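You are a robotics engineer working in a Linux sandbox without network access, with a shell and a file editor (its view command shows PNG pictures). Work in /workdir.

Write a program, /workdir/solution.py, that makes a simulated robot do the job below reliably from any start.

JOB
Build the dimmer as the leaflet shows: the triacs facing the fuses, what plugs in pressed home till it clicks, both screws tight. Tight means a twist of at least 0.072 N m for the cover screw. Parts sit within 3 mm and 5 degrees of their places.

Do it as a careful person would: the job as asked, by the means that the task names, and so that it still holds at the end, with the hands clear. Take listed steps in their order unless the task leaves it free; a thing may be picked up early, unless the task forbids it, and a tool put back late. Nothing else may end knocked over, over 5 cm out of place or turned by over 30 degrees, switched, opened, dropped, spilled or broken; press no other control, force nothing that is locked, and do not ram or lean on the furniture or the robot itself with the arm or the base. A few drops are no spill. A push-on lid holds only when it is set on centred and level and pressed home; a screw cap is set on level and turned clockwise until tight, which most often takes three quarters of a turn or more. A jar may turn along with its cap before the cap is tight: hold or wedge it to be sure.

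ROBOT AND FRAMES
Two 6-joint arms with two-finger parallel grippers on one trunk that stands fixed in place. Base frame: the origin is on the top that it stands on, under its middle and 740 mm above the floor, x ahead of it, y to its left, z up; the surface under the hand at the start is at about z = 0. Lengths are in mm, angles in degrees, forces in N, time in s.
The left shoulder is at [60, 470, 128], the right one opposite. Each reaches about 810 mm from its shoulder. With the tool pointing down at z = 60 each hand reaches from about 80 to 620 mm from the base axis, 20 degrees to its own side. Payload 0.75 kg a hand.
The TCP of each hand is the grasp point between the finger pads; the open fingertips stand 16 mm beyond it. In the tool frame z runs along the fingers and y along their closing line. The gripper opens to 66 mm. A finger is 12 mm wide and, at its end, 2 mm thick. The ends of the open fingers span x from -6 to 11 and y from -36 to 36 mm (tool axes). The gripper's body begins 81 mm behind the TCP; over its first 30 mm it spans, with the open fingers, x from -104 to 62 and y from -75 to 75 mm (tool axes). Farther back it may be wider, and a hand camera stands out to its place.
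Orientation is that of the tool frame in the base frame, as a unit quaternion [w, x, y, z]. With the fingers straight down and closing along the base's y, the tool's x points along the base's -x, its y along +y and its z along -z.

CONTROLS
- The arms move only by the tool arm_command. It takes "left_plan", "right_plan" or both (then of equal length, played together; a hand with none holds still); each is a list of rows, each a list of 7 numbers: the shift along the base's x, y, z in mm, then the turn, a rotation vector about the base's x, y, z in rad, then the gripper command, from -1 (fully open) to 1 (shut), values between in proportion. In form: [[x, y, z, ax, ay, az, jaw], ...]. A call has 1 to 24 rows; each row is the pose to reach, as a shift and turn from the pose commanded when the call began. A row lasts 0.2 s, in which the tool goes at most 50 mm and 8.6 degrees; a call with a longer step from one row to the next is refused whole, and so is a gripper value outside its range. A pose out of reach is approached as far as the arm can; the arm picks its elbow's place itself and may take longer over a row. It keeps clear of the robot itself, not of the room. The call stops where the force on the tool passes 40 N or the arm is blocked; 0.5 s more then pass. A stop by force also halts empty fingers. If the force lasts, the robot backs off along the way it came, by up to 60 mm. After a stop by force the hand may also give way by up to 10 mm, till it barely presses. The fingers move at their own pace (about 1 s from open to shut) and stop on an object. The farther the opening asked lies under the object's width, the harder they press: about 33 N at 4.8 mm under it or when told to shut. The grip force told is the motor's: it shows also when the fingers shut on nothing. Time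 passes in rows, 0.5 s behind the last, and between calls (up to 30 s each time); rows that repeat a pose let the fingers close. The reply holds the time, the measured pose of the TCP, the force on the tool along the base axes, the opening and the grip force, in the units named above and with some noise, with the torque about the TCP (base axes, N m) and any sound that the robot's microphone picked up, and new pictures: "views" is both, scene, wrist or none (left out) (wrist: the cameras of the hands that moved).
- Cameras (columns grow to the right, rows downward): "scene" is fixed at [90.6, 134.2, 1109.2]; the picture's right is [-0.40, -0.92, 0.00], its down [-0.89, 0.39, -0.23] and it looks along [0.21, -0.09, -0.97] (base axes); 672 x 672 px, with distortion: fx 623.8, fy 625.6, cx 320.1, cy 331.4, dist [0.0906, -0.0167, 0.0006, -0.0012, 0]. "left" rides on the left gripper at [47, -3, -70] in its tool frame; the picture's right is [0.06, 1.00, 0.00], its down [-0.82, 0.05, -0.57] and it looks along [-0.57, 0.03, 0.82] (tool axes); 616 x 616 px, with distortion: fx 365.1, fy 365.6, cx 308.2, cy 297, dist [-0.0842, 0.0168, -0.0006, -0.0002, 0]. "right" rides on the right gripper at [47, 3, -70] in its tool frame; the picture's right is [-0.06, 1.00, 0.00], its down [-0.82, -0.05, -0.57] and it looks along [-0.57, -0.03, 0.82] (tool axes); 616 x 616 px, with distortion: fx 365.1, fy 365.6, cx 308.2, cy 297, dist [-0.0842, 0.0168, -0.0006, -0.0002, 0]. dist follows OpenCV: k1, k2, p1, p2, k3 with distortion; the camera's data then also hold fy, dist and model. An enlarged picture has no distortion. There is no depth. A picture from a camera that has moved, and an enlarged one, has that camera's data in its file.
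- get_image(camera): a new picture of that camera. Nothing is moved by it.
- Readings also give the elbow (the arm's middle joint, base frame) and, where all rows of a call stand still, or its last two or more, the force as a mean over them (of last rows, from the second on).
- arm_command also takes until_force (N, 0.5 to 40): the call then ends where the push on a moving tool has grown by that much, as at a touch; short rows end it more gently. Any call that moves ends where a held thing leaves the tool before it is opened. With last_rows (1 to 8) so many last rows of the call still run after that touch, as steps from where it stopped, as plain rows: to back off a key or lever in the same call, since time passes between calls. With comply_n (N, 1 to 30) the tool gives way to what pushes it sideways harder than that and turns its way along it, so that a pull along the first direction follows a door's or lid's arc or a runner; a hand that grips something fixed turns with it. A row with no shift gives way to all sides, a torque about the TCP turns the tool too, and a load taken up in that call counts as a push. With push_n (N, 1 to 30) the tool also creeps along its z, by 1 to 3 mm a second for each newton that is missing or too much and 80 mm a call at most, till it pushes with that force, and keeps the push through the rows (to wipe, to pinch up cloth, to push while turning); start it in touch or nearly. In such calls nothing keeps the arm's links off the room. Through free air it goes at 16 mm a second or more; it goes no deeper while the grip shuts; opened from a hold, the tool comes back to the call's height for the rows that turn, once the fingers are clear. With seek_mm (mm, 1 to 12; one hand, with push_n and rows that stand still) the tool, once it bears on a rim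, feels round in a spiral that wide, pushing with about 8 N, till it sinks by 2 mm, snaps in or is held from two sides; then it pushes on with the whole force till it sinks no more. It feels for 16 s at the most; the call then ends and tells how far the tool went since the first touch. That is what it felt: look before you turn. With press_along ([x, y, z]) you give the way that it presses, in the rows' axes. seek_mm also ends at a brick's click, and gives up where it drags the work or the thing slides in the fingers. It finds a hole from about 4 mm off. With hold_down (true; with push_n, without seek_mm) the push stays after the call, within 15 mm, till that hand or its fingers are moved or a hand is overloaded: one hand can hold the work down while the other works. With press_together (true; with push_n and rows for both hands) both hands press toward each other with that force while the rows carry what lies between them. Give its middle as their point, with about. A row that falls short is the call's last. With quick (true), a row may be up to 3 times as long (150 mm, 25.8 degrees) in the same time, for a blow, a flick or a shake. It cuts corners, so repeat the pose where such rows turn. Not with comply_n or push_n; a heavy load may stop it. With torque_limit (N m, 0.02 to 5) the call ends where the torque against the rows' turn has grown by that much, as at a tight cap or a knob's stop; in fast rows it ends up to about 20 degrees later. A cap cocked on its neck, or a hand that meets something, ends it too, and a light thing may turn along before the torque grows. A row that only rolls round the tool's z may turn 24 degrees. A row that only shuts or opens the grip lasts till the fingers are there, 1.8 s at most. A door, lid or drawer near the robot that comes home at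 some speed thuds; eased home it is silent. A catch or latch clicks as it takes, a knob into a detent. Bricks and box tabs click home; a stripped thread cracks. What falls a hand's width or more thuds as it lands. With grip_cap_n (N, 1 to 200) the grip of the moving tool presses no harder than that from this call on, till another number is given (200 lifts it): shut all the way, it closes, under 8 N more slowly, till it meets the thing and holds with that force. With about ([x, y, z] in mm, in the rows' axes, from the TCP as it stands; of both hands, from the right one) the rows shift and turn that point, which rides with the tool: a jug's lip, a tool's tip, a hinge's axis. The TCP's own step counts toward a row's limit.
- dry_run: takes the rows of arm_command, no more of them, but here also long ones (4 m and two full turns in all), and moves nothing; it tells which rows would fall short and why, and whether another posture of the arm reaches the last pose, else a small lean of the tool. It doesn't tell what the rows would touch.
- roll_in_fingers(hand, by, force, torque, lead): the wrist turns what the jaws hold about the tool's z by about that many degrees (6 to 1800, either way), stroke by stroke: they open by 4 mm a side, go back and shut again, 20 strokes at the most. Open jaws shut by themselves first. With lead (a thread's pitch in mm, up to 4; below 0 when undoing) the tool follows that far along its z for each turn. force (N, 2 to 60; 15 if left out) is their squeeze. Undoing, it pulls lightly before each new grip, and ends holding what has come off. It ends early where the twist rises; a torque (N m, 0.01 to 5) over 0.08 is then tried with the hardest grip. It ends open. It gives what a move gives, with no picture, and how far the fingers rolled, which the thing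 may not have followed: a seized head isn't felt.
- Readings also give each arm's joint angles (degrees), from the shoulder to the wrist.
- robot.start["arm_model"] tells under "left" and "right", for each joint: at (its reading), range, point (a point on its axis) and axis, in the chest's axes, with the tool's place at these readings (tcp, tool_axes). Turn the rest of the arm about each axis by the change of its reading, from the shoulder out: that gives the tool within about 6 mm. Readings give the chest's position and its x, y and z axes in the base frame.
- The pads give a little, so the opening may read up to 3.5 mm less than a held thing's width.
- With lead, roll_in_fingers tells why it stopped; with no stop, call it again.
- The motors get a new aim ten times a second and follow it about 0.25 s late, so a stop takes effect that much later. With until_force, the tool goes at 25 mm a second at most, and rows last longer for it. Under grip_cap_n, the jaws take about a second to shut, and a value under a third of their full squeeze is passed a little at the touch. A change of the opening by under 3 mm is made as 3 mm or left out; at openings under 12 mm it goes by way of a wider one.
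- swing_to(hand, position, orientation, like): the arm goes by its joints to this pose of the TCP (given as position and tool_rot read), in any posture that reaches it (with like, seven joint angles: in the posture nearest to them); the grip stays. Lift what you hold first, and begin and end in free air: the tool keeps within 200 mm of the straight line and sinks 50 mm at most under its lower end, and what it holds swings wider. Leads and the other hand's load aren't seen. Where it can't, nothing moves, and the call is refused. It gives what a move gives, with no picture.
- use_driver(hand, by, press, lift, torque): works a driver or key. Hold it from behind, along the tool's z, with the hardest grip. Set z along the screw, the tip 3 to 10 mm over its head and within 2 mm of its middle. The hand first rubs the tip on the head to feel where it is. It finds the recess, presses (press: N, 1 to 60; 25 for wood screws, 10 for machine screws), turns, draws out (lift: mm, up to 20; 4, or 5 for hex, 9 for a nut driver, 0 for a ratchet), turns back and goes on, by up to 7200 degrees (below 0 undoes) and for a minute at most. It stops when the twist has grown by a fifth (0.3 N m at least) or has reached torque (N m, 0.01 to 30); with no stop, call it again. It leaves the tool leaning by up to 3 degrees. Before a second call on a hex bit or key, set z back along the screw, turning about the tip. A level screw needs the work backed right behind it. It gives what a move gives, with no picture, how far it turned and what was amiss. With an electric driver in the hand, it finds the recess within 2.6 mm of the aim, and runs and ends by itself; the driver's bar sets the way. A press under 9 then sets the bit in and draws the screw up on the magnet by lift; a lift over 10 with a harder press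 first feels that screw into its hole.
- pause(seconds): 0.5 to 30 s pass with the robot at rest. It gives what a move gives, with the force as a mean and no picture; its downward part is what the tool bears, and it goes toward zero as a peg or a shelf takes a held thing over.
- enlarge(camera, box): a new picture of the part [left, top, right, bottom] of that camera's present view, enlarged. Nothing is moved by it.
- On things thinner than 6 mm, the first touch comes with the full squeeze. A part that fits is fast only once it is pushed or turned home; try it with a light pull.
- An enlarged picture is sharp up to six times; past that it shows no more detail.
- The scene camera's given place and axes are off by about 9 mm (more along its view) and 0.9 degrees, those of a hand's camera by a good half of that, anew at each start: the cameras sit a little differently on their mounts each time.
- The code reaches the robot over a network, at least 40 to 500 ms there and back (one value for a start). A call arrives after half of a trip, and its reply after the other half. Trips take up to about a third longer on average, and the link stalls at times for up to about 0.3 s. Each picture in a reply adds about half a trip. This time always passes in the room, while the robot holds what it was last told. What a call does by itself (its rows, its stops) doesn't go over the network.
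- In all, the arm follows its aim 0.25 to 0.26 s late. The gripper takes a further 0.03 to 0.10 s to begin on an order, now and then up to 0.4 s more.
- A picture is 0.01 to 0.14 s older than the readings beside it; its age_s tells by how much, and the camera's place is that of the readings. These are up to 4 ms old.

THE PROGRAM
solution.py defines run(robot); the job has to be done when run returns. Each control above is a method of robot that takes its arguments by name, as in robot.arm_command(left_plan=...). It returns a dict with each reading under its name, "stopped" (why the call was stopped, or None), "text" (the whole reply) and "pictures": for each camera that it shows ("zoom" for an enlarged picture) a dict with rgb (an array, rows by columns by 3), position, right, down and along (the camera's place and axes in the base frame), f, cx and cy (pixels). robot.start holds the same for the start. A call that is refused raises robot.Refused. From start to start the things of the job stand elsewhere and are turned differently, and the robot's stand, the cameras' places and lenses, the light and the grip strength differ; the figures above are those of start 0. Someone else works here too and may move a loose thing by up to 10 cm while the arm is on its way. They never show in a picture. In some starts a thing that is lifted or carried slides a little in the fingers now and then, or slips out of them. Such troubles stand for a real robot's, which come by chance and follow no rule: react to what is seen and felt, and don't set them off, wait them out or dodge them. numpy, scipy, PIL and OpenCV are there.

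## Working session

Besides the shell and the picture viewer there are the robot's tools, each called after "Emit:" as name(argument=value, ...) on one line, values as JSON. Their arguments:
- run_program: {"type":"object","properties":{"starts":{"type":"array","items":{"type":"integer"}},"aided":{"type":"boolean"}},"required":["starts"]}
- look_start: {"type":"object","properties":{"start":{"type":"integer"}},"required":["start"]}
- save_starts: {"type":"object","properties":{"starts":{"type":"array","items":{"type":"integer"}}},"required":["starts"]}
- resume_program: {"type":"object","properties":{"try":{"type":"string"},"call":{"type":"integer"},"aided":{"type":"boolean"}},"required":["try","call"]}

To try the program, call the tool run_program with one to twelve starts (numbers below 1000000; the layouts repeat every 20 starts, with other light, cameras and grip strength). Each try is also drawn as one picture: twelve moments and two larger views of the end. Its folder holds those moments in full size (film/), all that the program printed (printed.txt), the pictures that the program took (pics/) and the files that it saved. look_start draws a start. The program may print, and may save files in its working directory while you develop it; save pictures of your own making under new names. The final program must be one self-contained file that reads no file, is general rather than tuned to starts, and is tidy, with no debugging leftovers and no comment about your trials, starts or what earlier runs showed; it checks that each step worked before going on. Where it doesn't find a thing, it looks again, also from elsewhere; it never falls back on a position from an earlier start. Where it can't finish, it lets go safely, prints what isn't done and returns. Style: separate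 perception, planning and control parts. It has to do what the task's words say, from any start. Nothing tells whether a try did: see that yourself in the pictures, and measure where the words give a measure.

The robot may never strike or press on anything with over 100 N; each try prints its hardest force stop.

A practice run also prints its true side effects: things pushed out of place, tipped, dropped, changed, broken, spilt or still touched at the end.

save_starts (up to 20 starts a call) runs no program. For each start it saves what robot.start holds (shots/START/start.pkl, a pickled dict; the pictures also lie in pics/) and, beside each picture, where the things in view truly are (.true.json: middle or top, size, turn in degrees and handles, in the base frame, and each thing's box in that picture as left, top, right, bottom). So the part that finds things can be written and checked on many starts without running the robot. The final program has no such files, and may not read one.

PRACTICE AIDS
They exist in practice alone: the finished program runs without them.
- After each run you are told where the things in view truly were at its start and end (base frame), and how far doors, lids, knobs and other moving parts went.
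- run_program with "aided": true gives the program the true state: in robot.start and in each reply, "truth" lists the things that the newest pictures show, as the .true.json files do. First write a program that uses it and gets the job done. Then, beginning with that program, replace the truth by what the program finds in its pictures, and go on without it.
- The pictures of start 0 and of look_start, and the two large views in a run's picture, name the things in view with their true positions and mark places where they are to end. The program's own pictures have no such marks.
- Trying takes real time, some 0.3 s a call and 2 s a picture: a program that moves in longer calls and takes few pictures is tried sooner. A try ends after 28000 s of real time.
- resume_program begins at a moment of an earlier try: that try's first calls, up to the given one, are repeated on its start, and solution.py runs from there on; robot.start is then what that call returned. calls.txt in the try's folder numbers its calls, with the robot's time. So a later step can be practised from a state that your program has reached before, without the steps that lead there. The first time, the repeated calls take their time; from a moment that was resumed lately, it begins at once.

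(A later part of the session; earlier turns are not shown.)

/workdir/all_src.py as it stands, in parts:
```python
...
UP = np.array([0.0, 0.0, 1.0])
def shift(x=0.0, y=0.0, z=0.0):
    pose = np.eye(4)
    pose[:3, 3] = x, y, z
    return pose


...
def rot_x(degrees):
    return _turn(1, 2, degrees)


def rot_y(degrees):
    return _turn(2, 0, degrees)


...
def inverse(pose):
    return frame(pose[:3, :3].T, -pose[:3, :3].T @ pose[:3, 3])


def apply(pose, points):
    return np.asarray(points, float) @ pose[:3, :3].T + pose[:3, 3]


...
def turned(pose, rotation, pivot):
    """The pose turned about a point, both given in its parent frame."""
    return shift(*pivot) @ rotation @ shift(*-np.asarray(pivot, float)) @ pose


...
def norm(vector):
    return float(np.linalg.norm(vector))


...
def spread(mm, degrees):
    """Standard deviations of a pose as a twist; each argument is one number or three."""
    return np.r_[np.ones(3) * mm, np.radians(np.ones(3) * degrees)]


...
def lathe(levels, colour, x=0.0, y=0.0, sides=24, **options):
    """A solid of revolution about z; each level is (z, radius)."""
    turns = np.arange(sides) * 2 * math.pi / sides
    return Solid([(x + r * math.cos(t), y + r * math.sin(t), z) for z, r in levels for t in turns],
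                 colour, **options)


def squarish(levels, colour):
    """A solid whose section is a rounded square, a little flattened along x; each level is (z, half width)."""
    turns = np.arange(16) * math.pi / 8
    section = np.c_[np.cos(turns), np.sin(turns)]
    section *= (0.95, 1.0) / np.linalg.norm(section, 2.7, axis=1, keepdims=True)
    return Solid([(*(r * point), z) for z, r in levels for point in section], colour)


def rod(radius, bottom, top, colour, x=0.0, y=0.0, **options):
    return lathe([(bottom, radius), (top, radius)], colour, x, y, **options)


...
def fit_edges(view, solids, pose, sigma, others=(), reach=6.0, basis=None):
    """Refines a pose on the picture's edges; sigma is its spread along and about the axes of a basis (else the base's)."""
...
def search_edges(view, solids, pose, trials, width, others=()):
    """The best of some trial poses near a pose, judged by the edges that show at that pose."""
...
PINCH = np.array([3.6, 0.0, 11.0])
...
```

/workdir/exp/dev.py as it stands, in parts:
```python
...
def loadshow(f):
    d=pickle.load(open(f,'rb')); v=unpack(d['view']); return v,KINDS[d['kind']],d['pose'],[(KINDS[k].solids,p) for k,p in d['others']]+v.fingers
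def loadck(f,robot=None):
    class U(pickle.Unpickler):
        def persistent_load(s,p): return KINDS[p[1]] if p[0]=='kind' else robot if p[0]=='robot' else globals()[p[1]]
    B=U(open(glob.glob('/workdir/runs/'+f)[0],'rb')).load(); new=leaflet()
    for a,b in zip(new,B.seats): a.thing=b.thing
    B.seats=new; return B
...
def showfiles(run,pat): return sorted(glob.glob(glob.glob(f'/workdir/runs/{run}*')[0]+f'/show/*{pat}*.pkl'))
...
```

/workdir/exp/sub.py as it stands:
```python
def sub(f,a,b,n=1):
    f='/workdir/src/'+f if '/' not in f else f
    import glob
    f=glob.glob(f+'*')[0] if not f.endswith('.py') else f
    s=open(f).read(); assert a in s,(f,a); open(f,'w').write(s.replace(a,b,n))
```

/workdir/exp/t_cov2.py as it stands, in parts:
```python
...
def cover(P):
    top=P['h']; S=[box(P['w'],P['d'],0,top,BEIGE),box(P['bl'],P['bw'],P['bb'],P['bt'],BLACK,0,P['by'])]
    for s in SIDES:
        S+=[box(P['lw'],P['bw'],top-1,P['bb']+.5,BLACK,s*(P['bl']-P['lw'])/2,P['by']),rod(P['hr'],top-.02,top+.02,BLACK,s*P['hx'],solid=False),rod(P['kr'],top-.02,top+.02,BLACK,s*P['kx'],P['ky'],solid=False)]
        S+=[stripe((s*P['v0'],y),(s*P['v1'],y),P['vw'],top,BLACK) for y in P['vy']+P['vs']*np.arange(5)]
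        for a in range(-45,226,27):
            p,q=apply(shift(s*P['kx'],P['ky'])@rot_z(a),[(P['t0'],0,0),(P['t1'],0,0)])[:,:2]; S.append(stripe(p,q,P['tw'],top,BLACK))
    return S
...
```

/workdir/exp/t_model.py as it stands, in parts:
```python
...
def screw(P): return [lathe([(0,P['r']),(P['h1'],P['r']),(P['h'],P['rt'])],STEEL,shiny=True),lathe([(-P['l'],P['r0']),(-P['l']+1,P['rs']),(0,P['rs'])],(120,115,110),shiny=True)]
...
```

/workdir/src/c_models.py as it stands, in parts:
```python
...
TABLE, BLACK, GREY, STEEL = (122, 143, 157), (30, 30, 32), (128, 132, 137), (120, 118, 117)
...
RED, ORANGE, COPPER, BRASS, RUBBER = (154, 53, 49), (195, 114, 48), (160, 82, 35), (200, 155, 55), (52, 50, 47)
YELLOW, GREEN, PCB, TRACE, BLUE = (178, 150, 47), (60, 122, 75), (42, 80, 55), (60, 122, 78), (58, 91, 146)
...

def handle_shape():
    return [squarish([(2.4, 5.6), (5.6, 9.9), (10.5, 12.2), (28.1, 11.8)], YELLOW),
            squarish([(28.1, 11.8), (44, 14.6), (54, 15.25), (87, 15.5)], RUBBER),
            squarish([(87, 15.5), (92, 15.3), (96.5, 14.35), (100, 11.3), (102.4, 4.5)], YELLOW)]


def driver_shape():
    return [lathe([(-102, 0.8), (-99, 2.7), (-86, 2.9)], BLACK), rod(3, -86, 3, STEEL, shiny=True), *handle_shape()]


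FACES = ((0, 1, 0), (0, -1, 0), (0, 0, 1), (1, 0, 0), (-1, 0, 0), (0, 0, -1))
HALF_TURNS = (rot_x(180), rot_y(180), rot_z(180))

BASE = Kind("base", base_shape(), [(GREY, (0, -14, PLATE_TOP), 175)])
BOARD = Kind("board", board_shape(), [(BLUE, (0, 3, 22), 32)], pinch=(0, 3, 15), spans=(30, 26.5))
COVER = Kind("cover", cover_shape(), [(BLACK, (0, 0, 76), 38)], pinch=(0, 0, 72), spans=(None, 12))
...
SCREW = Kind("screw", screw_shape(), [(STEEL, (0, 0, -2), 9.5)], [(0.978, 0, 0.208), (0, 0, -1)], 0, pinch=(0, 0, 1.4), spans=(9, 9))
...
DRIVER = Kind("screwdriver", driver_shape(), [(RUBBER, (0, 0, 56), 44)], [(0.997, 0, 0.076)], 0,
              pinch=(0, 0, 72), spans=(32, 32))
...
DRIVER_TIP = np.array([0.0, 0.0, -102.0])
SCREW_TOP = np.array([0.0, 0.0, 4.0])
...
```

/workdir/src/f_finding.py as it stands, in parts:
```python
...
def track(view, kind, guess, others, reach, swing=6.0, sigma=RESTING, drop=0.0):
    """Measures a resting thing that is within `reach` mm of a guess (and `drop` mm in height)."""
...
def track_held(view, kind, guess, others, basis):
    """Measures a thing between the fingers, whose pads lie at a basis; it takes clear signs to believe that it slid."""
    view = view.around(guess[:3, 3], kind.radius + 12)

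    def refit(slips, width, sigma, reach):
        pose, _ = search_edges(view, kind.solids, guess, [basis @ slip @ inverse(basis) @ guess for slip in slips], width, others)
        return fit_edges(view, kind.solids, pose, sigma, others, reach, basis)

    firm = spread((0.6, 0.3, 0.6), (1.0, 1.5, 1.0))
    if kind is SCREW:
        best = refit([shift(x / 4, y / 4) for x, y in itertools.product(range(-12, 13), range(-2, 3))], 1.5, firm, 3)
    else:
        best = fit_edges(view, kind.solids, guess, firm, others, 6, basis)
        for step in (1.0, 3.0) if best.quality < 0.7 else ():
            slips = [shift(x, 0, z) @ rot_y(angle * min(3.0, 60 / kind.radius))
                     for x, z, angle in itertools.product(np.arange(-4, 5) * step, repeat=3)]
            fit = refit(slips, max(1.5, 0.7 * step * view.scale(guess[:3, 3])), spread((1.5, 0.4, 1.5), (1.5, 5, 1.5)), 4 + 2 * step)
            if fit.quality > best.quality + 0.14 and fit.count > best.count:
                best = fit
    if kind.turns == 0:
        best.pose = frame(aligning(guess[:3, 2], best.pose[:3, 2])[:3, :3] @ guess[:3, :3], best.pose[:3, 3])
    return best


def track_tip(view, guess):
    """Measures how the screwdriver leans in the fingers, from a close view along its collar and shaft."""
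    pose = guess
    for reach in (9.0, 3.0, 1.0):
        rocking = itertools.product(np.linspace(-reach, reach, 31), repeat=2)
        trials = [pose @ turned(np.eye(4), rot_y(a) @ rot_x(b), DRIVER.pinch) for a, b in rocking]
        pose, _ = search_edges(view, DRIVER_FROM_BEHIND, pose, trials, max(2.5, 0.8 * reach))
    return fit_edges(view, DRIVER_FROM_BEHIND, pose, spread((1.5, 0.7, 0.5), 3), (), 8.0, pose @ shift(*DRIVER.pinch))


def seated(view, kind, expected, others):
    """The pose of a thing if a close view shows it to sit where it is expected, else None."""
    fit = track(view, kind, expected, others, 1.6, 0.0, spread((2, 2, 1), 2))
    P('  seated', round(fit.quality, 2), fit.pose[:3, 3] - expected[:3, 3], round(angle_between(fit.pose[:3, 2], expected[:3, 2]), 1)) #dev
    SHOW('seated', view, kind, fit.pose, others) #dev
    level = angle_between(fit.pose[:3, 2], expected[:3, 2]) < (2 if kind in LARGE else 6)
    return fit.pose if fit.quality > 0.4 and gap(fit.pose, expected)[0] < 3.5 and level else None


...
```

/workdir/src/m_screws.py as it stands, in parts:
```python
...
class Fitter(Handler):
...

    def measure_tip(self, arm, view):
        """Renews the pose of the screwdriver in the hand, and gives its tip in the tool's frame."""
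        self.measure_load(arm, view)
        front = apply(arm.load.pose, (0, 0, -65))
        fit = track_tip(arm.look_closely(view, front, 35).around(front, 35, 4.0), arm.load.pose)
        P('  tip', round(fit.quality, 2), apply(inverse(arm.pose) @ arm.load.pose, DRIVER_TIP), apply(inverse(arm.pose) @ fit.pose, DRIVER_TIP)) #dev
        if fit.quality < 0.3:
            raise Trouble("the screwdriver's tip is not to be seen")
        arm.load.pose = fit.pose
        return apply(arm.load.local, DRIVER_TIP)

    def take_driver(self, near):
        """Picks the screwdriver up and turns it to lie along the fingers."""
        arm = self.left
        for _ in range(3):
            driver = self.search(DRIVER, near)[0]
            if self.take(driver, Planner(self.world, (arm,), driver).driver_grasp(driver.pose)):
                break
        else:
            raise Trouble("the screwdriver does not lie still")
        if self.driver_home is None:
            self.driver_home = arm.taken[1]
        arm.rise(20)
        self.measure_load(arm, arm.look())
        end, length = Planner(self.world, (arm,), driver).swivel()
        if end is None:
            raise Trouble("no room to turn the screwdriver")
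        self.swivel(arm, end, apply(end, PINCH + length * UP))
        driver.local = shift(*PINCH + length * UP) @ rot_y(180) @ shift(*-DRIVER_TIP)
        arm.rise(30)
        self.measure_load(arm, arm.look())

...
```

View /tmp/a.png

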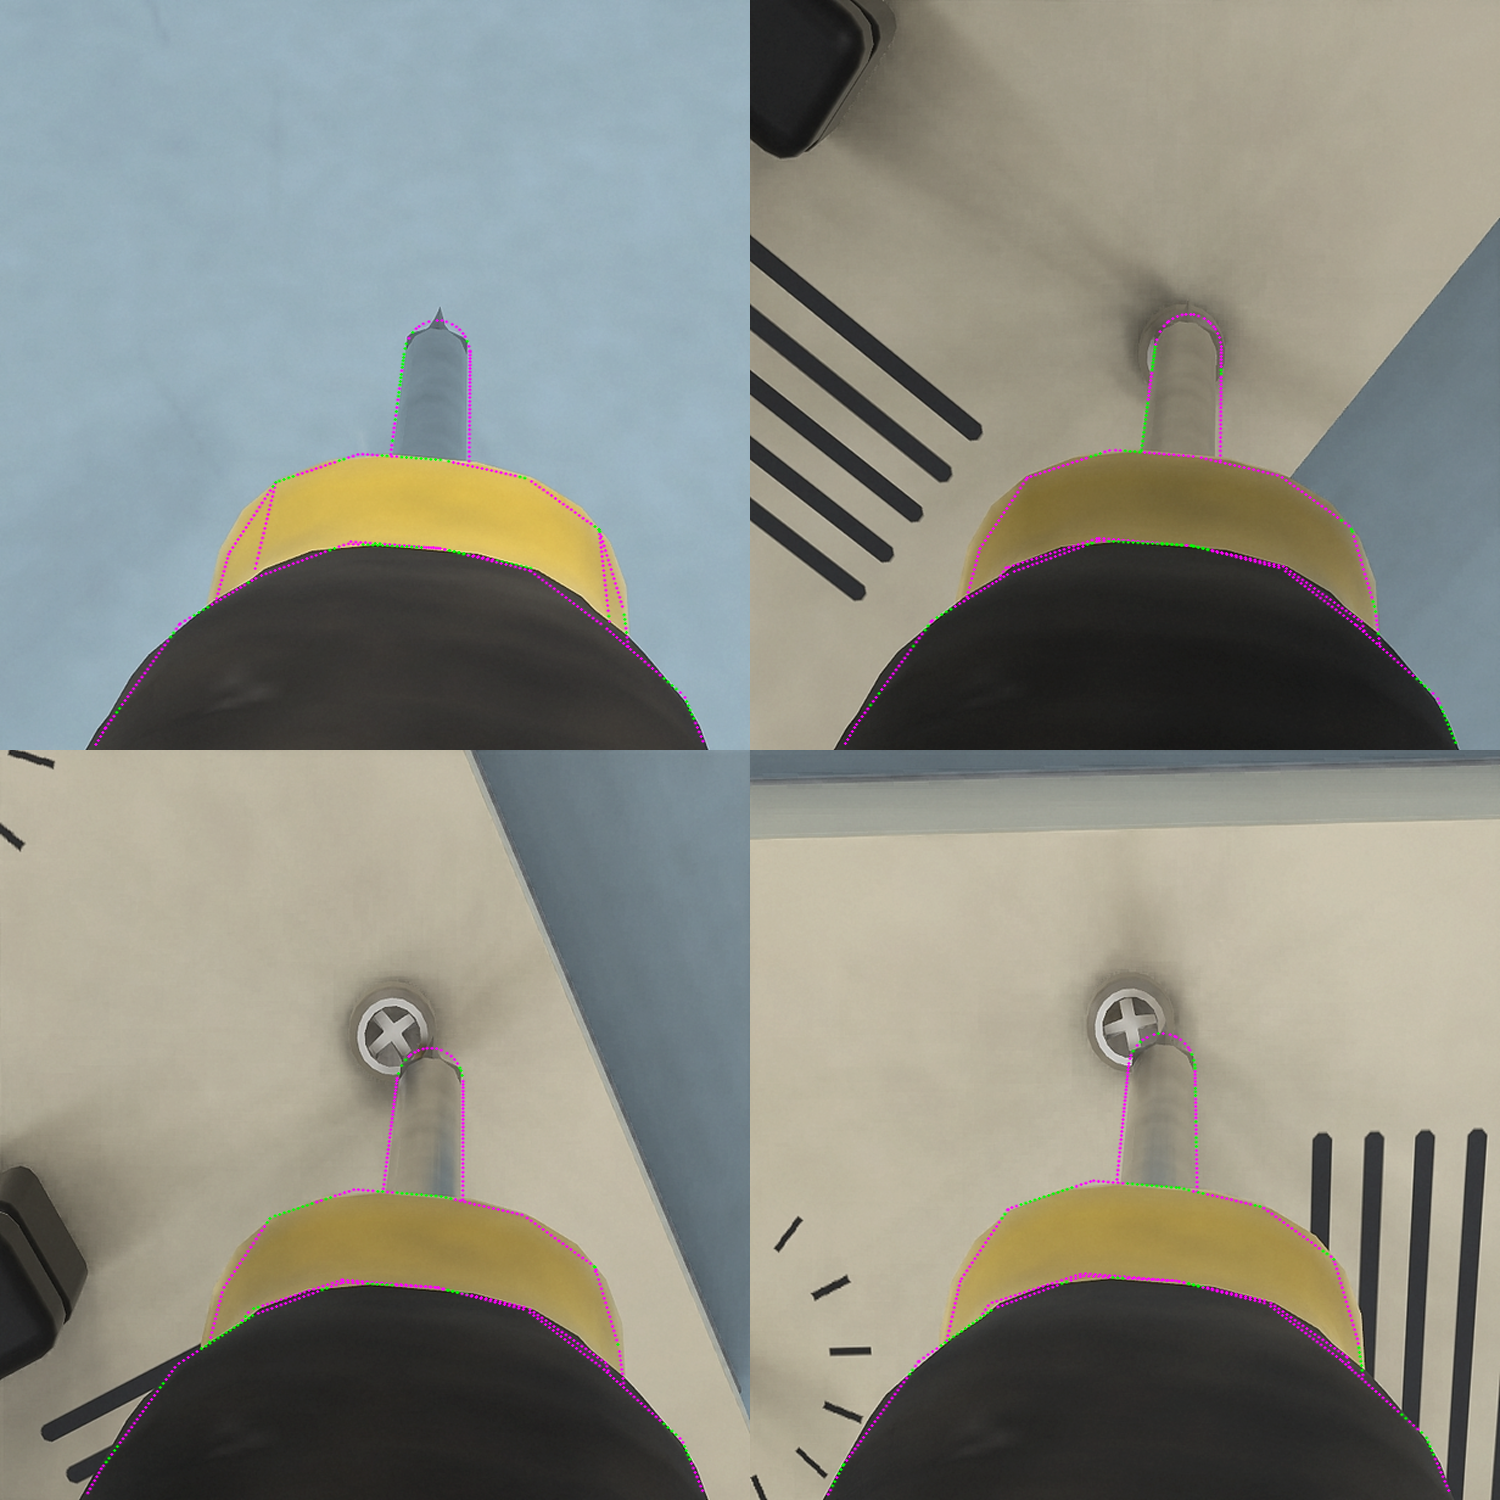

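```bash
cd /workdir && cat > /tmp/e.py <<'E'
from sub import sub
import re
s=open('/workdir/src/c_models.py').read()
a=s.index('def handle_shape'); b=s.index('FACES =')
s=s[:a]+'''def driver_shape():
    return [lathe([(-102, 0.8), (-99, 2.7), (-84, 2.9)], BLACK), rod(3, -84, 3, STEEL, shiny=True),
            squarish([(2, 5.6), (5.6, 10.8), (9.5, 12.5), (27, 12)], YELLOW),
            squarish([(27, 12), (44, 15.15), (54, 15.65), (86.5, 16)], RUBBER),
            squarish([(86.5, 16), (92, 15.75), (96.5, 14.6), (100, 11.3), (102, 6)], YELLOW)]


'''+s[b:]
s=re.sub(r'DRIVER_FROM_BEHIND = .*\n','',s)
open('/workdir/src/c_models.py','w').write(s)
sub('b_','(0.95, 1.0) / np.linalg.norm(section, 2.7,','(0.96, 1.0) / np.linalg.norm(section, 2.6,')
s=open('/workdir/src/f_finding.py').read()
a=s.index('def track_tip'); b=s.index('def seated')
s=s[:a]+s[b:]
open('/workdir/src/f_finding.py','w').write(s)
sub('f_','''    if kind.turns == 0:
        best.pose''','''    if kind is DRIVER:
        rocking = itertools.product(np.arange(-6, 6.1, 0.3), repeat=2)
        trials = [best.pose @ turned(np.eye(4), rot_y(a) @ rot_x(b), 88 * UP) for a, b in rocking]
        pose, _ = search_edges(view, kind.solids, best.pose, trials, 1.5, others)
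        best = fit_edges(view, kind.solids, pose, spread(1.5, 3), others, 3, basis)
    elif kind.turns == 0:
        best.pose''')
s=open('/workdir/src/m_screws.py').read()
a=s.index('    def measure_tip'); b=s.index('    def take_driver')
s=s[:a]+s[b:]
open('/workdir/src/m_screws.py','w').write(s)
E
./py /tmp/e.py; cat > exp/t_drv5.py <<'E'
from dev import *
import time
fs=[f for f in showfiles('046','held') if int(os.path.basename(f)[:4]) in (717,722,725,737,748,846,852,855,874,880,884,908,911,930,936,940,965,968,994,998)]+showfiles('047','w')+showfiles('048','held')
B=loadck('048_start0/ck_745.pkl'); screw=[s.thing for s in B.seats if s.kind is SCREW][0]; cover=screw.carrier
for f in fs:
    v,k,pose,oth=loadshow(f); tool=v.fingers[0][1]; basis=tool@shift(*PINCH)
    ref=basis@shift(0,0,174)@rot_y(180)@shift(*-DRIVER_TIP) if abs((inverse(tool)@pose)[2,2])>.9 else pose; t0=time.time()
    f1=track_held(v,DRIVER,ref,oth,basis)
    print(os.path.basename(f),round(f1.quality,2),f1.count,apply(inverse(tool)@f1.pose,[[0,0,72],[0,0,-102]]).ravel(),round(time.time()-t0,1))
    if '048' in f and '725' not in f:
        c=track(v,COVER,cover.pose,[(DRIVER.solids,f1.pose)]+v.fingers,4,1,spread((3, 3, 1), (0.4, 0.4, 2)))
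        print('     screw in driver frame',apply(inverse(f1.pose)@c.pose@screw.local,SCREW_TOP),f1.pose[:3,0]@tool[:3,0])
E
./py exp/t_drv5.py
```

```text
0717_033_held.pkl 0.57 71 [  4.64  -1.99  14.72 -97.98 -19.99 154.08] 0.3
0722_034_held.pkl 0.85 221 [  4.52  -0.02  13.15   4.68  10.24 186.85] 0.2
0725_035_held.pkl 0.81 206 [  4.57  -0.02  13.04   4.58   9.92 186.76] 0.2
0737_037_held.pkl 0.83 186 [  4.24  -0.09  12.56 -15.72   3.42 185.37] 0.2
0748_039_held.pkl 0.65 147 [  6.85  -0.27  12.88  -5.4    0.08 186.45] 0.4
0846_058_held.pkl 0.75 276 [  3.72  -0.47  11.38 131.25   0.61 129.75] 0.2
0852_059_held.pkl 0.85 245 [  3.72  -0.12   8.92  13.59  -4.07 182.59] 0.2
0855_060_held.pkl 0.83 246 [  3.69  -0.11   9.15  13.84  -3.91 182.81] 0.3
0874_066_held.pkl 0.62 79 [   3.9    -0.47   12.91 -109.21   -3.29  145.1 ] 0.3
0880_067_held.pkl 0.81 210 [  4.67  -0.05  12.15   1.37   9.61 185.85] 0.3
0884_068_held.pkl 0.82 205 [  4.6    0.03  12.14   1.28   9.97 185.83] 0.3
0908_075_held.pkl 0.85 249 [  3.04  -0.15   9.38  13.06  -1.98 183.08] 0.2
0911_076_held.pkl 0.81 241 [  3.06  -0.17   9.46  13.27  -1.91 183.15] 0.3
0930_082_held.pkl 0.56 92 [   4.25   -0.34   15.16 -111.66   -2.59  144.92] 0.3
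0936_083_held.pkl 0.83 197 [  6.95   0.12  15.37   2.97  18.96 188.3 ] 0.6
0940_084_held.pkl 0.84 195 [  6.87   0.09  15.34   2.4   18.66 188.29] 0.7
0965_092_held.pkl 0.85 246 [  3.97  -0.14   8.45  13.14  -2.35 182.2 ] 0.2
0968_093_held.pkl 0.8 235 [  3.97  -0.13   8.58  13.41  -2.08 182.31] 0.3
0994_100_held.pkl 0.82 211 [  3.68   0.06  14.29   2.75  17.7  187.39] 0.3
0998_101_held.pkl 0.82 207 [  3.6    0.1   14.31   2.42  17.85 187.4 ] 0.6
0724_005_aw.pkl 0.83 212 [  4.23  -0.07  11.46   2.83   6.36 185.34] 0.2
0728_007_bw.pkl 0.83 218 [  4.28  -0.07  11.34   3.23   6.29 185.22] 0.2
0732_009_bw.pkl 0.81 219 [  4.25  -0.09  11.43   4.89   5.86 185.33] 0.2
0736_011_bw.pkl 0.82 230 [  4.26  -0.14  11.29   6.13   3.57 185.24] 0.2
0725_001_held.pkl 0.84 216 [  4.21  -0.07  11.48   2.87   6.37 185.35] 0.2
0730_003_held.pkl 0.83 218 [  4.27  -0.06  11.33   2.6    6.36 185.2 ] 0.2
     screw in driver frame [   4.67   -0.07 -106.79] -0.9992440238127476
0744_007_held.pkl 0.83 219 [  4.27  -0.05  11.35   3.81   6.49 185.22] 0.2
     screw in driver frame [  -0.68   -0.07 -104.41] -0.999506927678366
0760_009_held.pkl 0.81 230 [  4.22  -0.09  11.27   6.21   4.38 185.2 ] 0.2
     screw in driver frame [   2.09    0.06 -102.16] -0.9987342626345215
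```

```bash
cd /workdir && cat > /tmp/e.py <<'E'
from sub import sub
sub('c_','squarish([(2, 5.6), (5.6, 10.8), (9.5, 12.5), (27, 12)], YELLOW)','squarish([(2, 6), (5.6, 11.5), (9.5, 13.1), (27, 12.1)], YELLOW)')
sub('c_','squarish([(27, 12), (44, 15.15), (54, 15.65), (86.5, 16)], RUBBER)','squarish([(27, 12.1), (44, 15.4), (54, 15.85), (86.5, 16)], RUBBER)')
sub('c_','(-84, 2.9)], BLACK), rod(3, -84','(-87, 2.9)], BLACK), rod(3, -87')
E
./py /tmp/e.py; ./py exp/t_drv5.py | tail -22
```

```text
0880_067_held.pkl 0.79 195 [  4.61  -0.05  12.19   0.89   9.72 185.88] 0.3
0884_068_held.pkl 0.79 200 [  4.55  -0.06  12.17   0.72   9.02 185.89] 0.3
0908_075_held.pkl 0.82 232 [  2.92  -0.16   9.42  12.05  -2.1  183.17] 0.2
0911_076_held.pkl 0.79 237 [  2.93  -0.13   9.53  12.3   -1.83 183.27] 0.3
0930_082_held.pkl 0.64 88 [  6.14  -1.24  17.18 -91.59 -11.44 160.78] 0.2
0936_083_held.pkl 0.85 203 [  6.78   0.08  15.37   1.52  18.5  188.31] 0.6
0940_084_held.pkl 0.84 197 [  6.7    0.12  15.36   1.22  18.9  188.26] 0.7
0965_092_held.pkl 0.81 228 [  3.82  -0.13   8.51  12.03  -2.47 182.3 ] 0.2
0968_093_held.pkl 0.77 226 [  3.88  -0.1    8.61  12.75  -1.98 182.38] 0.4
0994_100_held.pkl 0.79 209 [  3.61  -0.01  14.29   1.65  17.08 187.44] 0.7
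0998_101_held.pkl 0.74 186 [  3.61  -0.05  14.27   1.83  16.15 187.5 ] 0.7
0724_005_aw.pkl 0.83 217 [  4.08  -0.08  11.53   1.85   6.2  185.4 ] 0.2
0728_007_bw.pkl 0.82 219 [  4.12  -0.06  11.4    2.13   6.03 185.28] 0.2
0732_009_bw.pkl 0.78 210 [  4.09  -0.09  11.48   3.65   5.68 185.39] 0.2
0736_011_bw.pkl 0.77 204 [  4.19  -0.04  11.3    5.47   4.59 185.24] 0.2
0725_001_held.pkl 0.8 211 [  4.1   -0.1   11.53   2.     6.14 185.41] 0.2
0730_003_held.pkl 0.82 212 [  4.17  -0.05  11.36   1.67   6.65 185.22] 0.2
     screw in driver frame [   3.73   -0.45 -106.77] -0.9996138927434326
0744_007_held.pkl 0.8 214 [  4.11  -0.04  11.39   2.61   6.23 185.27] 0.2
     screw in driver frame [  -1.9     0.13 -104.36] -0.9988378754986648
0760_009_held.pkl 0.81 214 [  4.09  -0.07  11.31   5.24   4.44 185.24] 0.2
     screw in driver frame [   1.12   -0.05 -102.13] -0.9987160905863581
```

```bash
cd /workdir && cat src/d_kinematics.py; sed -n 1,135p src/i_planning.py
```

```text
# ======================================================================================
# Kinematics of one arm (waist, shoulder, elbow, forearm roll, wrist pitch, wrist roll)
# ======================================================================================

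UPPER_ARM, UPPER_ARM_BEND, FOREARM, HAND_LENGTH = 305.85, 11.227, 300.0, 199.7
SHOULDERS = {"left": np.array([60.0, 470.0, 128.0]), "right": np.array([60.0, -470.0, 128.0])}
LOWEST = np.array([-170.0, -98.0, 46.0, -165.0, 14.0, -168.0])
HIGHEST = np.array([170.0, 67.0, 172.0, 165.0, 120.0, 168.0])
WRIST_TO_TOOL = shift(HAND_LENGTH) @ rot_y(90)


def links(side, joints):
    """Poses of the waist, the elbow, the wrist and the tool."""
    waist = shift(*SHOULDERS[side]) @ rot_z(joints[0])
    elbow = waist @ rot_y(joints[1] + UPPER_ARM_BEND) @ shift(z=UPPER_ARM) @ rot_y(joints[2] - 90 - UPPER_ARM_BEND)
    wrist = elbow @ shift(FOREARM) @ rot_x(joints[3]) @ rot_y(joints[4])
    return waist, elbow, wrist, wrist @ rot_x(joints[5]) @ WRIST_TO_TOOL


def forward(side, joints):
    return links(side, joints)[3]


def backward(side, pose):
    """The elbow-up joint angles that give a tool pose, or None if it is out of reach."""
    x, y, z = pose[:3, 3] - HAND_LENGTH * pose[:3, 2] - SHOULDERS[side]
    out, far = math.hypot(x, y), math.sqrt(x * x + y * y + z * z)
    cosine = (UPPER_ARM ** 2 + far ** 2 - FOREARM ** 2) / (2 * UPPER_ARM * far)
    if abs(cosine) > 1:
        return None
    lean = math.atan2(out, z) - math.acos(cosine)
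    pitch = math.degrees(math.atan2(UPPER_ARM * math.cos(lean) - z, out - UPPER_ARM * math.sin(lean)))
    waist, shoulder = math.degrees(math.atan2(y, x)), math.degrees(lean) - UPPER_ARM_BEND
    m = (rot_z(waist) @ rot_y(pitch))[:3, :3].T @ pose[:3, :3] @ WRIST_TO_TOOL[:3, :3].T
    wrist = math.atan2(m[1, 0], -m[2, 0]), math.acos(max(-1.0, min(1.0, m[0, 0]))), math.atan2(m[0, 1], m[0, 2])
    return np.r_[waist, shoulder, pitch + 90 - shoulder, np.degrees(wrist)]


def allowed(joints):
    return joints is not None and bool(((joints > LOWEST) & (joints < HIGHEST)).all())


def jacobian(side, joints):
    """Shift (mm) and turn (rad) of the tool, in base axes, for one degree of each joint."""
    pose, columns = forward(side, joints), []
    for nudge in np.eye(6) * 0.01:
        other = forward(side, joints + nudge)
        columns.append(np.r_[other[:3, 3] - pose[:3, 3], to_twist(other @ inverse(pose))[3:]] / 0.01)
    return np.array(columns).T


# ======================================================================================
# Planning, part 1: room for the hand
# ======================================================================================

WIDEST = 66.0


class Trouble(Exception):
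    """A step did not go as planned; it may be tried again."""


class Probe:
    """Points on the hand and its load, in the tool's frame; those far from the fingertips want more room."""

    FINGER = np.vstack([solid.skin(spacing) for solid, spacing in zip(finger_shape(0)[2:], (2.5, 6))])
    BODY = np.vstack([solid.skin(9) for solid in hand_shape()])

    def __init__(self, opening, load=None):
        finger = self.FINGER + (0, opening / 2, 0)
        points = np.vstack([finger, finger * (1, -1, 1), self.BODY])
        far = 16 - points[:, 2]
        if load is not None:
            points = np.vstack([points, apply(load.local, load.kind.skin)])
            far = np.r_[far, np.zeros(len(load.kind.skin))]
        self.points, self.grades, self.lifts = points, np.searchsorted((25, 60), far), 0.5 + 0.05 * far

    def lowest(self, tool):
        return (self.points @ tool[2, :3]).min() + tool[2, 3]


class Terrain:
    """The height of everything that one arm has to keep off, grown sideways by a series of margins."""

    MARGINS = (1, 2, 4, 7, 11)

    def __init__(self, world, arm, *left_out):
        outlines = [apply(thing.pose, solid.points) for thing in world.things for solid in thing.kind.solids
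                    if solid.solid and thing not in left_out]
        outlines += [solid.points for solid in arm.fixtures()]
        heights = np.zeros(GRID_SIZE, np.float32)
        for points in sorted(outlines, key=lambda points: points[:, 2].max()):
            corners = cv2.convexHull(np.int32((points[:, 1::-1] - GRID_CORNER[::-1] - 0.5) * 16))
            cv2.fillConvexPoly(heights, corners, float(points[:, 2].max()), shift=4)
        heights = np.maximum(heights, world.strange_heights())
        self.layers = np.array([cv2.dilate(heights, cv2.getStructuringElement(cv2.MORPH_ELLIPSE, (2 * r + 1, 2 * r + 1)))
                                for r in self.MARGINS])

    def under(self, points, grades):
        cells = np.clip(points[:, :2] - GRID_CORNER, 0, GRID_SIZE - 1).astype(int)
        return self.layers[grades, cells[:, 0], cells[:, 1]]

    def clearance(self, probe, tool, extra=0):
        """How far the hand could sink at a pose; `extra` (0 to 2) asks for wider margins."""
        points = apply(tool, probe.points)
        return (points[:, 2] - probe.lifts - self.under(points, probe.grades + extra)).min()


def raised(arm, tool, rise):
    """Joint angles that lift the tool from a pose, as straight up as the arm's reach lets them."""
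    outward = unit((tool[:3, 3] - SHOULDERS[arm.side]) * (1, 1, 0))
    for share in (0.0, -0.15, 0.15, -0.3, 0.3, -0.5, 0.5, -0.8, 0.8):
        higher = arm.reach(moved(tool, rise * (UP + share * outward)))
        if higher is not None:
            return higher
    return None


def tucked(arm, joints):
    """The same posture with the hand at a middle distance from the shoulder, where it can swing freely."""
    tool = forward(arm.side, joints)
    outward = (tool[:3, 3] - SHOULDERS[arm.side]) * (1, 1, 0)
    for radius in (280, 330, 380, 430, 480):
        nearer = arm.reach(moved(tool, unit(outward) * radius - outward))
        if nearer is not None:
            return nearer
    return joints


def route(arm, terrain, probe, start, goal):
    """Waypoints in joint space: up, over and down, no higher than needed."""

    def clearances(a, b, extra):
        shares = np.linspace(0, 1, 2 + int(np.abs(b - a).max() / 2.0))
        return np.array([terrain.clearance(probe, forward(arm.side, a + (b - a) * share), extra) for share in shares])

    def hoisted(joints, level):
        tool = forward(arm.side, joints)
        return joints if probe.lowest(tool) > level else raised(arm, tool, level - probe.lowest(tool))

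    def rises_freely(low, high):
        room = clearances(low, high, 0)
        return room.min() >= min(room[0], 0.0) - 0.5

    farthest = max(norm((forward(arm.side, joints)[:3, 3] - SHOULDERS[arm.side])[:2]) for joints in (start, goal))
    wide_swing = farthest > 530 and abs(start[0] - goal[0]) > 30
    for detour, level in itertools.product((wide_swing, not wide_swing), (30, 55, 80, 105, 130, 160, 200)):
        first, last = hoisted(start, level), hoisted(goal, level)
        if first is not None and last is not None:
            over = [first, tucked(arm, first), tucked(arm, last), last] if detour else [first, last]
            if (all(clearances(a, b, 2).min() > 18 for a, b in zip(over, over[1:]))
                    and rises_freely(start, first) and rises_freely(goal, last)):
                return [*over, goal]
    raise Trouble("no free way")


def posture(side, point, out, aside, roll):
    """An orientation of the tool over a point: leaning outward and aside, and rolled about its fingers."""
    return rot_z(heading(point - SHOULDERS[side])) @ rot_x(aside) @ rot_y(-out) @ rot_z(roll) @ rot_y(180)


def viewpoints(arm, terrain, point, distance):
    """Joint angles at which the hand camera sees a point from a distance, each with its line of sight."""
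    probe, found = Probe(WIDEST), []
    for angles in itertools.product((-15, 0, 15, 30, 45, 60), (-25, 0, 25), range(-150, 151, 30)):
        turn = posture(arm.side, point, *angles)
        camera = turn @ arm.calibration.mount @ arm.calibration.told
        sight = camera[:3, :3] @ unit((0, -0.25, 1))
        tool = moved(turn, point - distance * sight - camera[:3, 3])
        joints = arm.reach(tool)
        if joints is not None and terrain.clearance(probe, tool, 2) > 20:
            found.append((joints, sight))
    return found


# ======================================================================================
# Planning, part 2: grasps, and the moves that bring a thing to its seat
# ======================================================================================

PINCH = np.array([3.6, 0.0, 11.0])
TIP_CORNERS = np.array([[-1.4, 0.0, 16.0], [8.6, 0.0, 16.0]])
LEANS = (0, -10, 10, -20, 20, -30, 30, -35, 35, -40, 40, -45, 45, -50, 50, -55)

Move = collections.namedtuple("Move", "cost arm hold opening target final")
```

```bash
cd /workdir && sed -n 135,312p src/i_planning.py
```

```text
def lean_of(tool):
    return angle_between(tool[:3, 2], -UP)


def grasps(kind, pose, steepest, aside):
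    """Tool poses that pinch a resting thing across a level span, each with that span and a cost."""
    if kind.turns:
        closings = [(s * pose[:3, k], span, 8 * k) for k, span in enumerate(kind.spans) for s in SIDES
                    if span and abs(pose[2, k]) < 0.2]
    elif abs(pose[2, 2]) > 0.9:
        closings = [(rot_z(angle)[:3, 0], kind.spans[0], 0) for angle in range(0, 360, 15)]
    else:
        closings = [(s * np.cross(pose[:3, 2], UP), kind.spans[0], 0) for s in SIDES]
    floor = apply(pose, kind.corners)[:, 2].min()
    for (closing, span, cost), lean in itertools.product(closings, LEANS):
        if abs(lean) <= steepest:
            turn = rot_z(heading(closing) - 90) @ rot_y(180 - lean)
            tool = moved(turn, apply(pose, kind.pinch) + aside * np.cross(closing, UP) - apply(turn, PINCH))
            yield moved(tool, max(0.0, floor + 1.2 - apply(tool, TIP_CORNERS)[:, 2].min()) * UP), span, cost


class Planner:
    """Chooses the next move for one thing: onto its seat if it can be, else to a better rest on the table."""

    def __init__(self, world, arms, thing):
        self.world, self.arms, self.thing, self.kind = world, arms, thing, thing.kind
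        self.terrain = functools.cache(lambda arm, *left_out: Terrain(world, arm, *left_out))
        self.probe, self.known = functools.cache(Probe), {}

    def strain(self, arm, tool, opening, *left_out):
        """What it costs to have the open hand at a pose: nothing with room all round, infinite if it can't be."""
        key = (arm, opening, left_out, (tool.round(2) + 0.0).tobytes())
            self.known[key] = math.inf
            joints, terrain, probe = arm.reach(tool), self.terrain(arm, *left_out), self.probe(opening)
            if (joints is not None and terrain.clearance(probe, tool) > 0 and arm.reach(moved(tool, 45 * UP)) is not None
                    and terrain.clearance(probe, tool, 2) > -100 and arm.permitted(joints, probe)):
                cramped = sum(terrain.clearance(probe, tool, extra) < 0 for extra in (1, 2))
                margins = np.minimum(joints - arm.offsets - LOWEST, HIGHEST - joints + arm.offsets)
                self.known[key] = 7 * cramped + np.maximum((5, 5, 14, 10, 14, 8) - margins, 0).sum()

    def holds(self, arm, pose, steepest, *left_out, asides=(0,)):
        """The ways to pick the thing up at a pose: cost, the thing's pose in the hand, and the opening before."""
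        if self.thing.carrier is arm and not left_out:
            return [(0.0, self.thing.local, arm.opening + 14)]
        found = []
        for aside in asides:
            for tool, span, cost in grasps(self.kind, pose, steepest, aside):
                strain, opening = min((self.strain(arm, tool, span + spare, *left_out) + toll, span + spare)
                                      for spare, toll in ((14, 0), (7, 9)))
                cost += sum(30 for other in self.world.tried if all(np.less(gap(other, tool), (15, 25))))
                if strain < math.inf:
                    found.append((strain + cost + 0.12 * lean_of(tool) + 2 * abs(aside), inverse(tool) @ pose, opening))
        return found

    def pairings(self, arm, holds, target, steepest, final):
        """The moves that carry the thing to a target pose, or to one that looks the same."""
        targets = target @ np.array(self.kind.symmetries)
        slant = 0.4 if final and self.kind is FUSE else 0.07
        for cost, hold, opening in holds:
            tools = targets @ inverse(hold)
            upright = (np.abs(tools[:, 2, 1]) < slant) & (-tools[:, 2, 2] > math.cos(math.radians(steepest)))
            for alike, tool in zip(targets[upright], tools[upright]):
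                strain = self.strain(arm, tool, self.kind.span(hold) + 6, self.thing)
                if strain < math.inf:
                    yield Move(cost + strain + (0.3 if final else 0.1) * lean_of(tool), arm, hold, opening, alike, final)

    def onto_seat(self, pose, seat, goal, *left_out):
        arm, steepest = self.arms[0], 55 if self.kind is SCREW else seat.steepest
        holds = self.holds(arm, pose, steepest, *left_out)
        return min(self.pairings(arm, holds, goal, seat.steepest, True), key=lambda move: move.cost, default=None)

    def spots(self, arm):
        """Free places on the table within an arm's reach, the best for the left arm first."""
        heights = self.terrain(arm, self.thing).layers[0]
        room = cv2.distanceTransform(np.uint8(heights < 0.5), cv2.DIST_L2, 3)[::20, ::20].ravel()
        places = np.indices(heights[::20, ::20].shape).reshape(2, -1).T * 20 + GRID_CORNER
        own, left = (np.linalg.norm(places - SHOULDERS[side][:2], axis=1) for side in (arm.side, "left"))
        near = np.linalg.norm(places - self.thing.pose[:2, 3], axis=1)
        costs = 0.3 * np.maximum(75 - room, 0) + 0.08 * np.maximum(np.abs(left - 370) - 70, 0) + 0.02 * near
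        usable = (room > min(self.kind.radius + 8, 66)) & (own < 650) & (near > 15)
        return sorted(zip(costs[usable], map(tuple, places[usable])))

    def promising(self, pose, seat, goal):
        """Whether the left arm could go on from a rest: onto the seat, or by tipping the thing a quarter turn."""
        if self.onto_seat(pose, seat, goal, self.thing):
            return True
        return tilt(self.kind, pose, goal) > 85 and any(
            inverse(hold)[2, 2] < -0.6 or (pose[2, 2] < -0.9 and abs(inverse(hold)[2, 2]) < 0.8)
            for _, hold, _ in self.holds(self.arms[0], pose, 55, self.thing))

    def onto_table(self, arm, rests, seat, goal):
        """The cheapest of the first few moves that leave the thing at a promising rest."""
        steepest, found = 55 if self.kind.radius < 50 else 31, []
        holds = self.holds(arm, self.thing.pose, steepest) or self.holds(arm, self.thing.pose, steepest, asides=(-6, 6))
        terrain, tried = self.terrain(arm, self.thing), 0
        for cost, spot in self.spots(arm) if holds else ():
            for rest, yaw in itertools.product(rests, range(0, 360, 20)):
                target = shift(*spot) @ rot_z(yaw) @ rest
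                if terrain.under(apply(target, self.kind.skin), 3).max() < 0.5:
                    tried += 1
                    move = min(self.pairings(arm, holds, target, steepest, False), key=lambda move: move.cost, default=None)
                    if move and self.promising(target, seat, goal):
                        found.append(move._replace(cost=move.cost + cost))
            if len(found) > 12 or tried > 1500:
                break
        return min(found, key=lambda move: move.cost, default=None)

    def next_move(self, seat, goal):
        move, now = self.onto_seat(self.thing.pose, seat, goal), tilt(self.kind, self.thing.pose, goal)
        tilts = {rest.tobytes(): round(tilt(self.kind, rest, goal) / 45) for rest in self.kind.rests}
        for level, arm in itertools.product(sorted(set(tilts.values())), self.arms):
            if move is None and now / 45 - 2.5 < level < now / 45 + 0.5:
                move = self.onto_table(arm, [rest for rest in self.kind.rests if tilts[rest.tobytes()] == level], seat, goal)
        return move

    def drag(self, holder, seat, goal):
        """A move that draws the holder, with the thing on it, a short way to where the thing can be taken."""
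        arm, helper = self.arms[0], Planner(self.world, self.arms, holder)
        holds = sorted(helper.holds(arm, holder.pose, 30, asides=(-22, 22)), key=lambda hold: hold[0])
        outward = heading(holder.pose[:3, 3] - SHOULDERS[arm.side])
        for length, turn in itertools.product((38, 28, 18), (0, -20, 20, -40, 40, -60, 60)):
            way = length * rot_z(outward + turn)[:3, 0]
            swept = np.vstack([apply(moved(holder.pose, share * way), holder.kind.skin) for share in (0.5, 1.0)])
            if (self.terrain(arm, self.thing, holder).under(swept, 1).max() < 0.5
                    and self.onto_seat(moved(self.thing.pose, way), seat, goal, self.thing, holder)):
                for cost, hold, opening in holds:
                    if all(self.strain(arm, moved(holder.pose, share * way) @ inverse(hold), opening, self.thing, holder)
                           < math.inf for share in (0.5, 1.0)):
                        return Move(cost, arm, hold, opening, moved(holder.pose, way), False)
        return None

    def poke(self):
        """A pose of the shut fingertips on the thing's top, aslant to any ribs on it."""
        pose, arm = self.thing.pose, self.arms[0]
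        top = np.r_[pose[:2, 3], apply(pose, self.kind.corners)[:, 2].max()]
        turns = [rot_z(heading(self.thing.carrier.pose[:3, 0]) + yaw) @ rot_x(aside) @ rot_y(180 - lean)
                 for yaw in (45, 135, 225, 315) for lean in (0, -8, 8, -16, 16) for aside in (0, -8, 8)]
        tools = [moved(turn, top - apply(turn, TIP_CORNERS.mean(0))) for turn in turns]
        return min(tools, key=lambda tool: min(self.strain(arm, moved(tool, -2 * UP), 0.0, self.thing), 500) + lean_of(tool))

    def swivel(self):
        """A pose of the tool at which the held screwdriver would lie along the fingers with its tip on free table."""
        arm, found = self.arms[0], []
        terrain, probe = self.terrain(arm, self.thing), self.probe(arm.opening)
        slant = rot_y(180 + math.copysign(60, self.thing.local[0, 2]))
        length = norm(apply(self.thing.local, DRIVER_TIP) - PINCH)
        for _, spot in self.spots(arm):
            for yaw in range(0, 360, 20):
                end = shift(*spot, 0.7) @ rot_z(yaw) @ slant @ shift(*-PINCH - length * UP)
                start = moved(end, (*spot, 1) - apply(end @ self.thing.local, DRIVER_TIP))
                joints = [arm.reach(tool) for tool in (start, end, moved(start, 40 * UP))]
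                if (all(each is not None and arm.permitted(each, probe) for each in joints)
                        and min(terrain.clearance(probe, tool, 2) for tool in (start, end)) > 10
                        and terrain.under(apply(end, PINCH + np.outer(np.arange(0, length, 5), UP)), 4).max() < 1):
                    found.append((sum(abs(each[3]) + abs(each[4] - 70) for each in joints), end))
            if len(found) > 60:
                break
        return min(found, key=lambda pair: pair[0], default=(0, None))[1], length

    def driver_grasp(self, pose):
        """The hold on the screwdriver at a pose that is most nearly along it, from behind."""
        arm = self.arms[0]
        holds = [(cost + 150 * hold[2, 2], hold, opening) for cost, hold, opening in self.holds(arm, pose, 55, self.thing)
                 if hold[2, 2] < -0.45]
        if not holds:
            raise Trouble("no way to take the screwdriver")
        cost, hold, opening = min(holds, key=lambda entry: entry[0])
        return Move(cost, arm, hold, opening, pose, False)


def tilt(kind, pose, goal):
    """By how many degrees a thing has to be tipped to stand as it does at its goal."""
    return min(angle_between(pose[2, :3], (goal @ alike)[2, :3]) for alike in kind.symmetries)
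```

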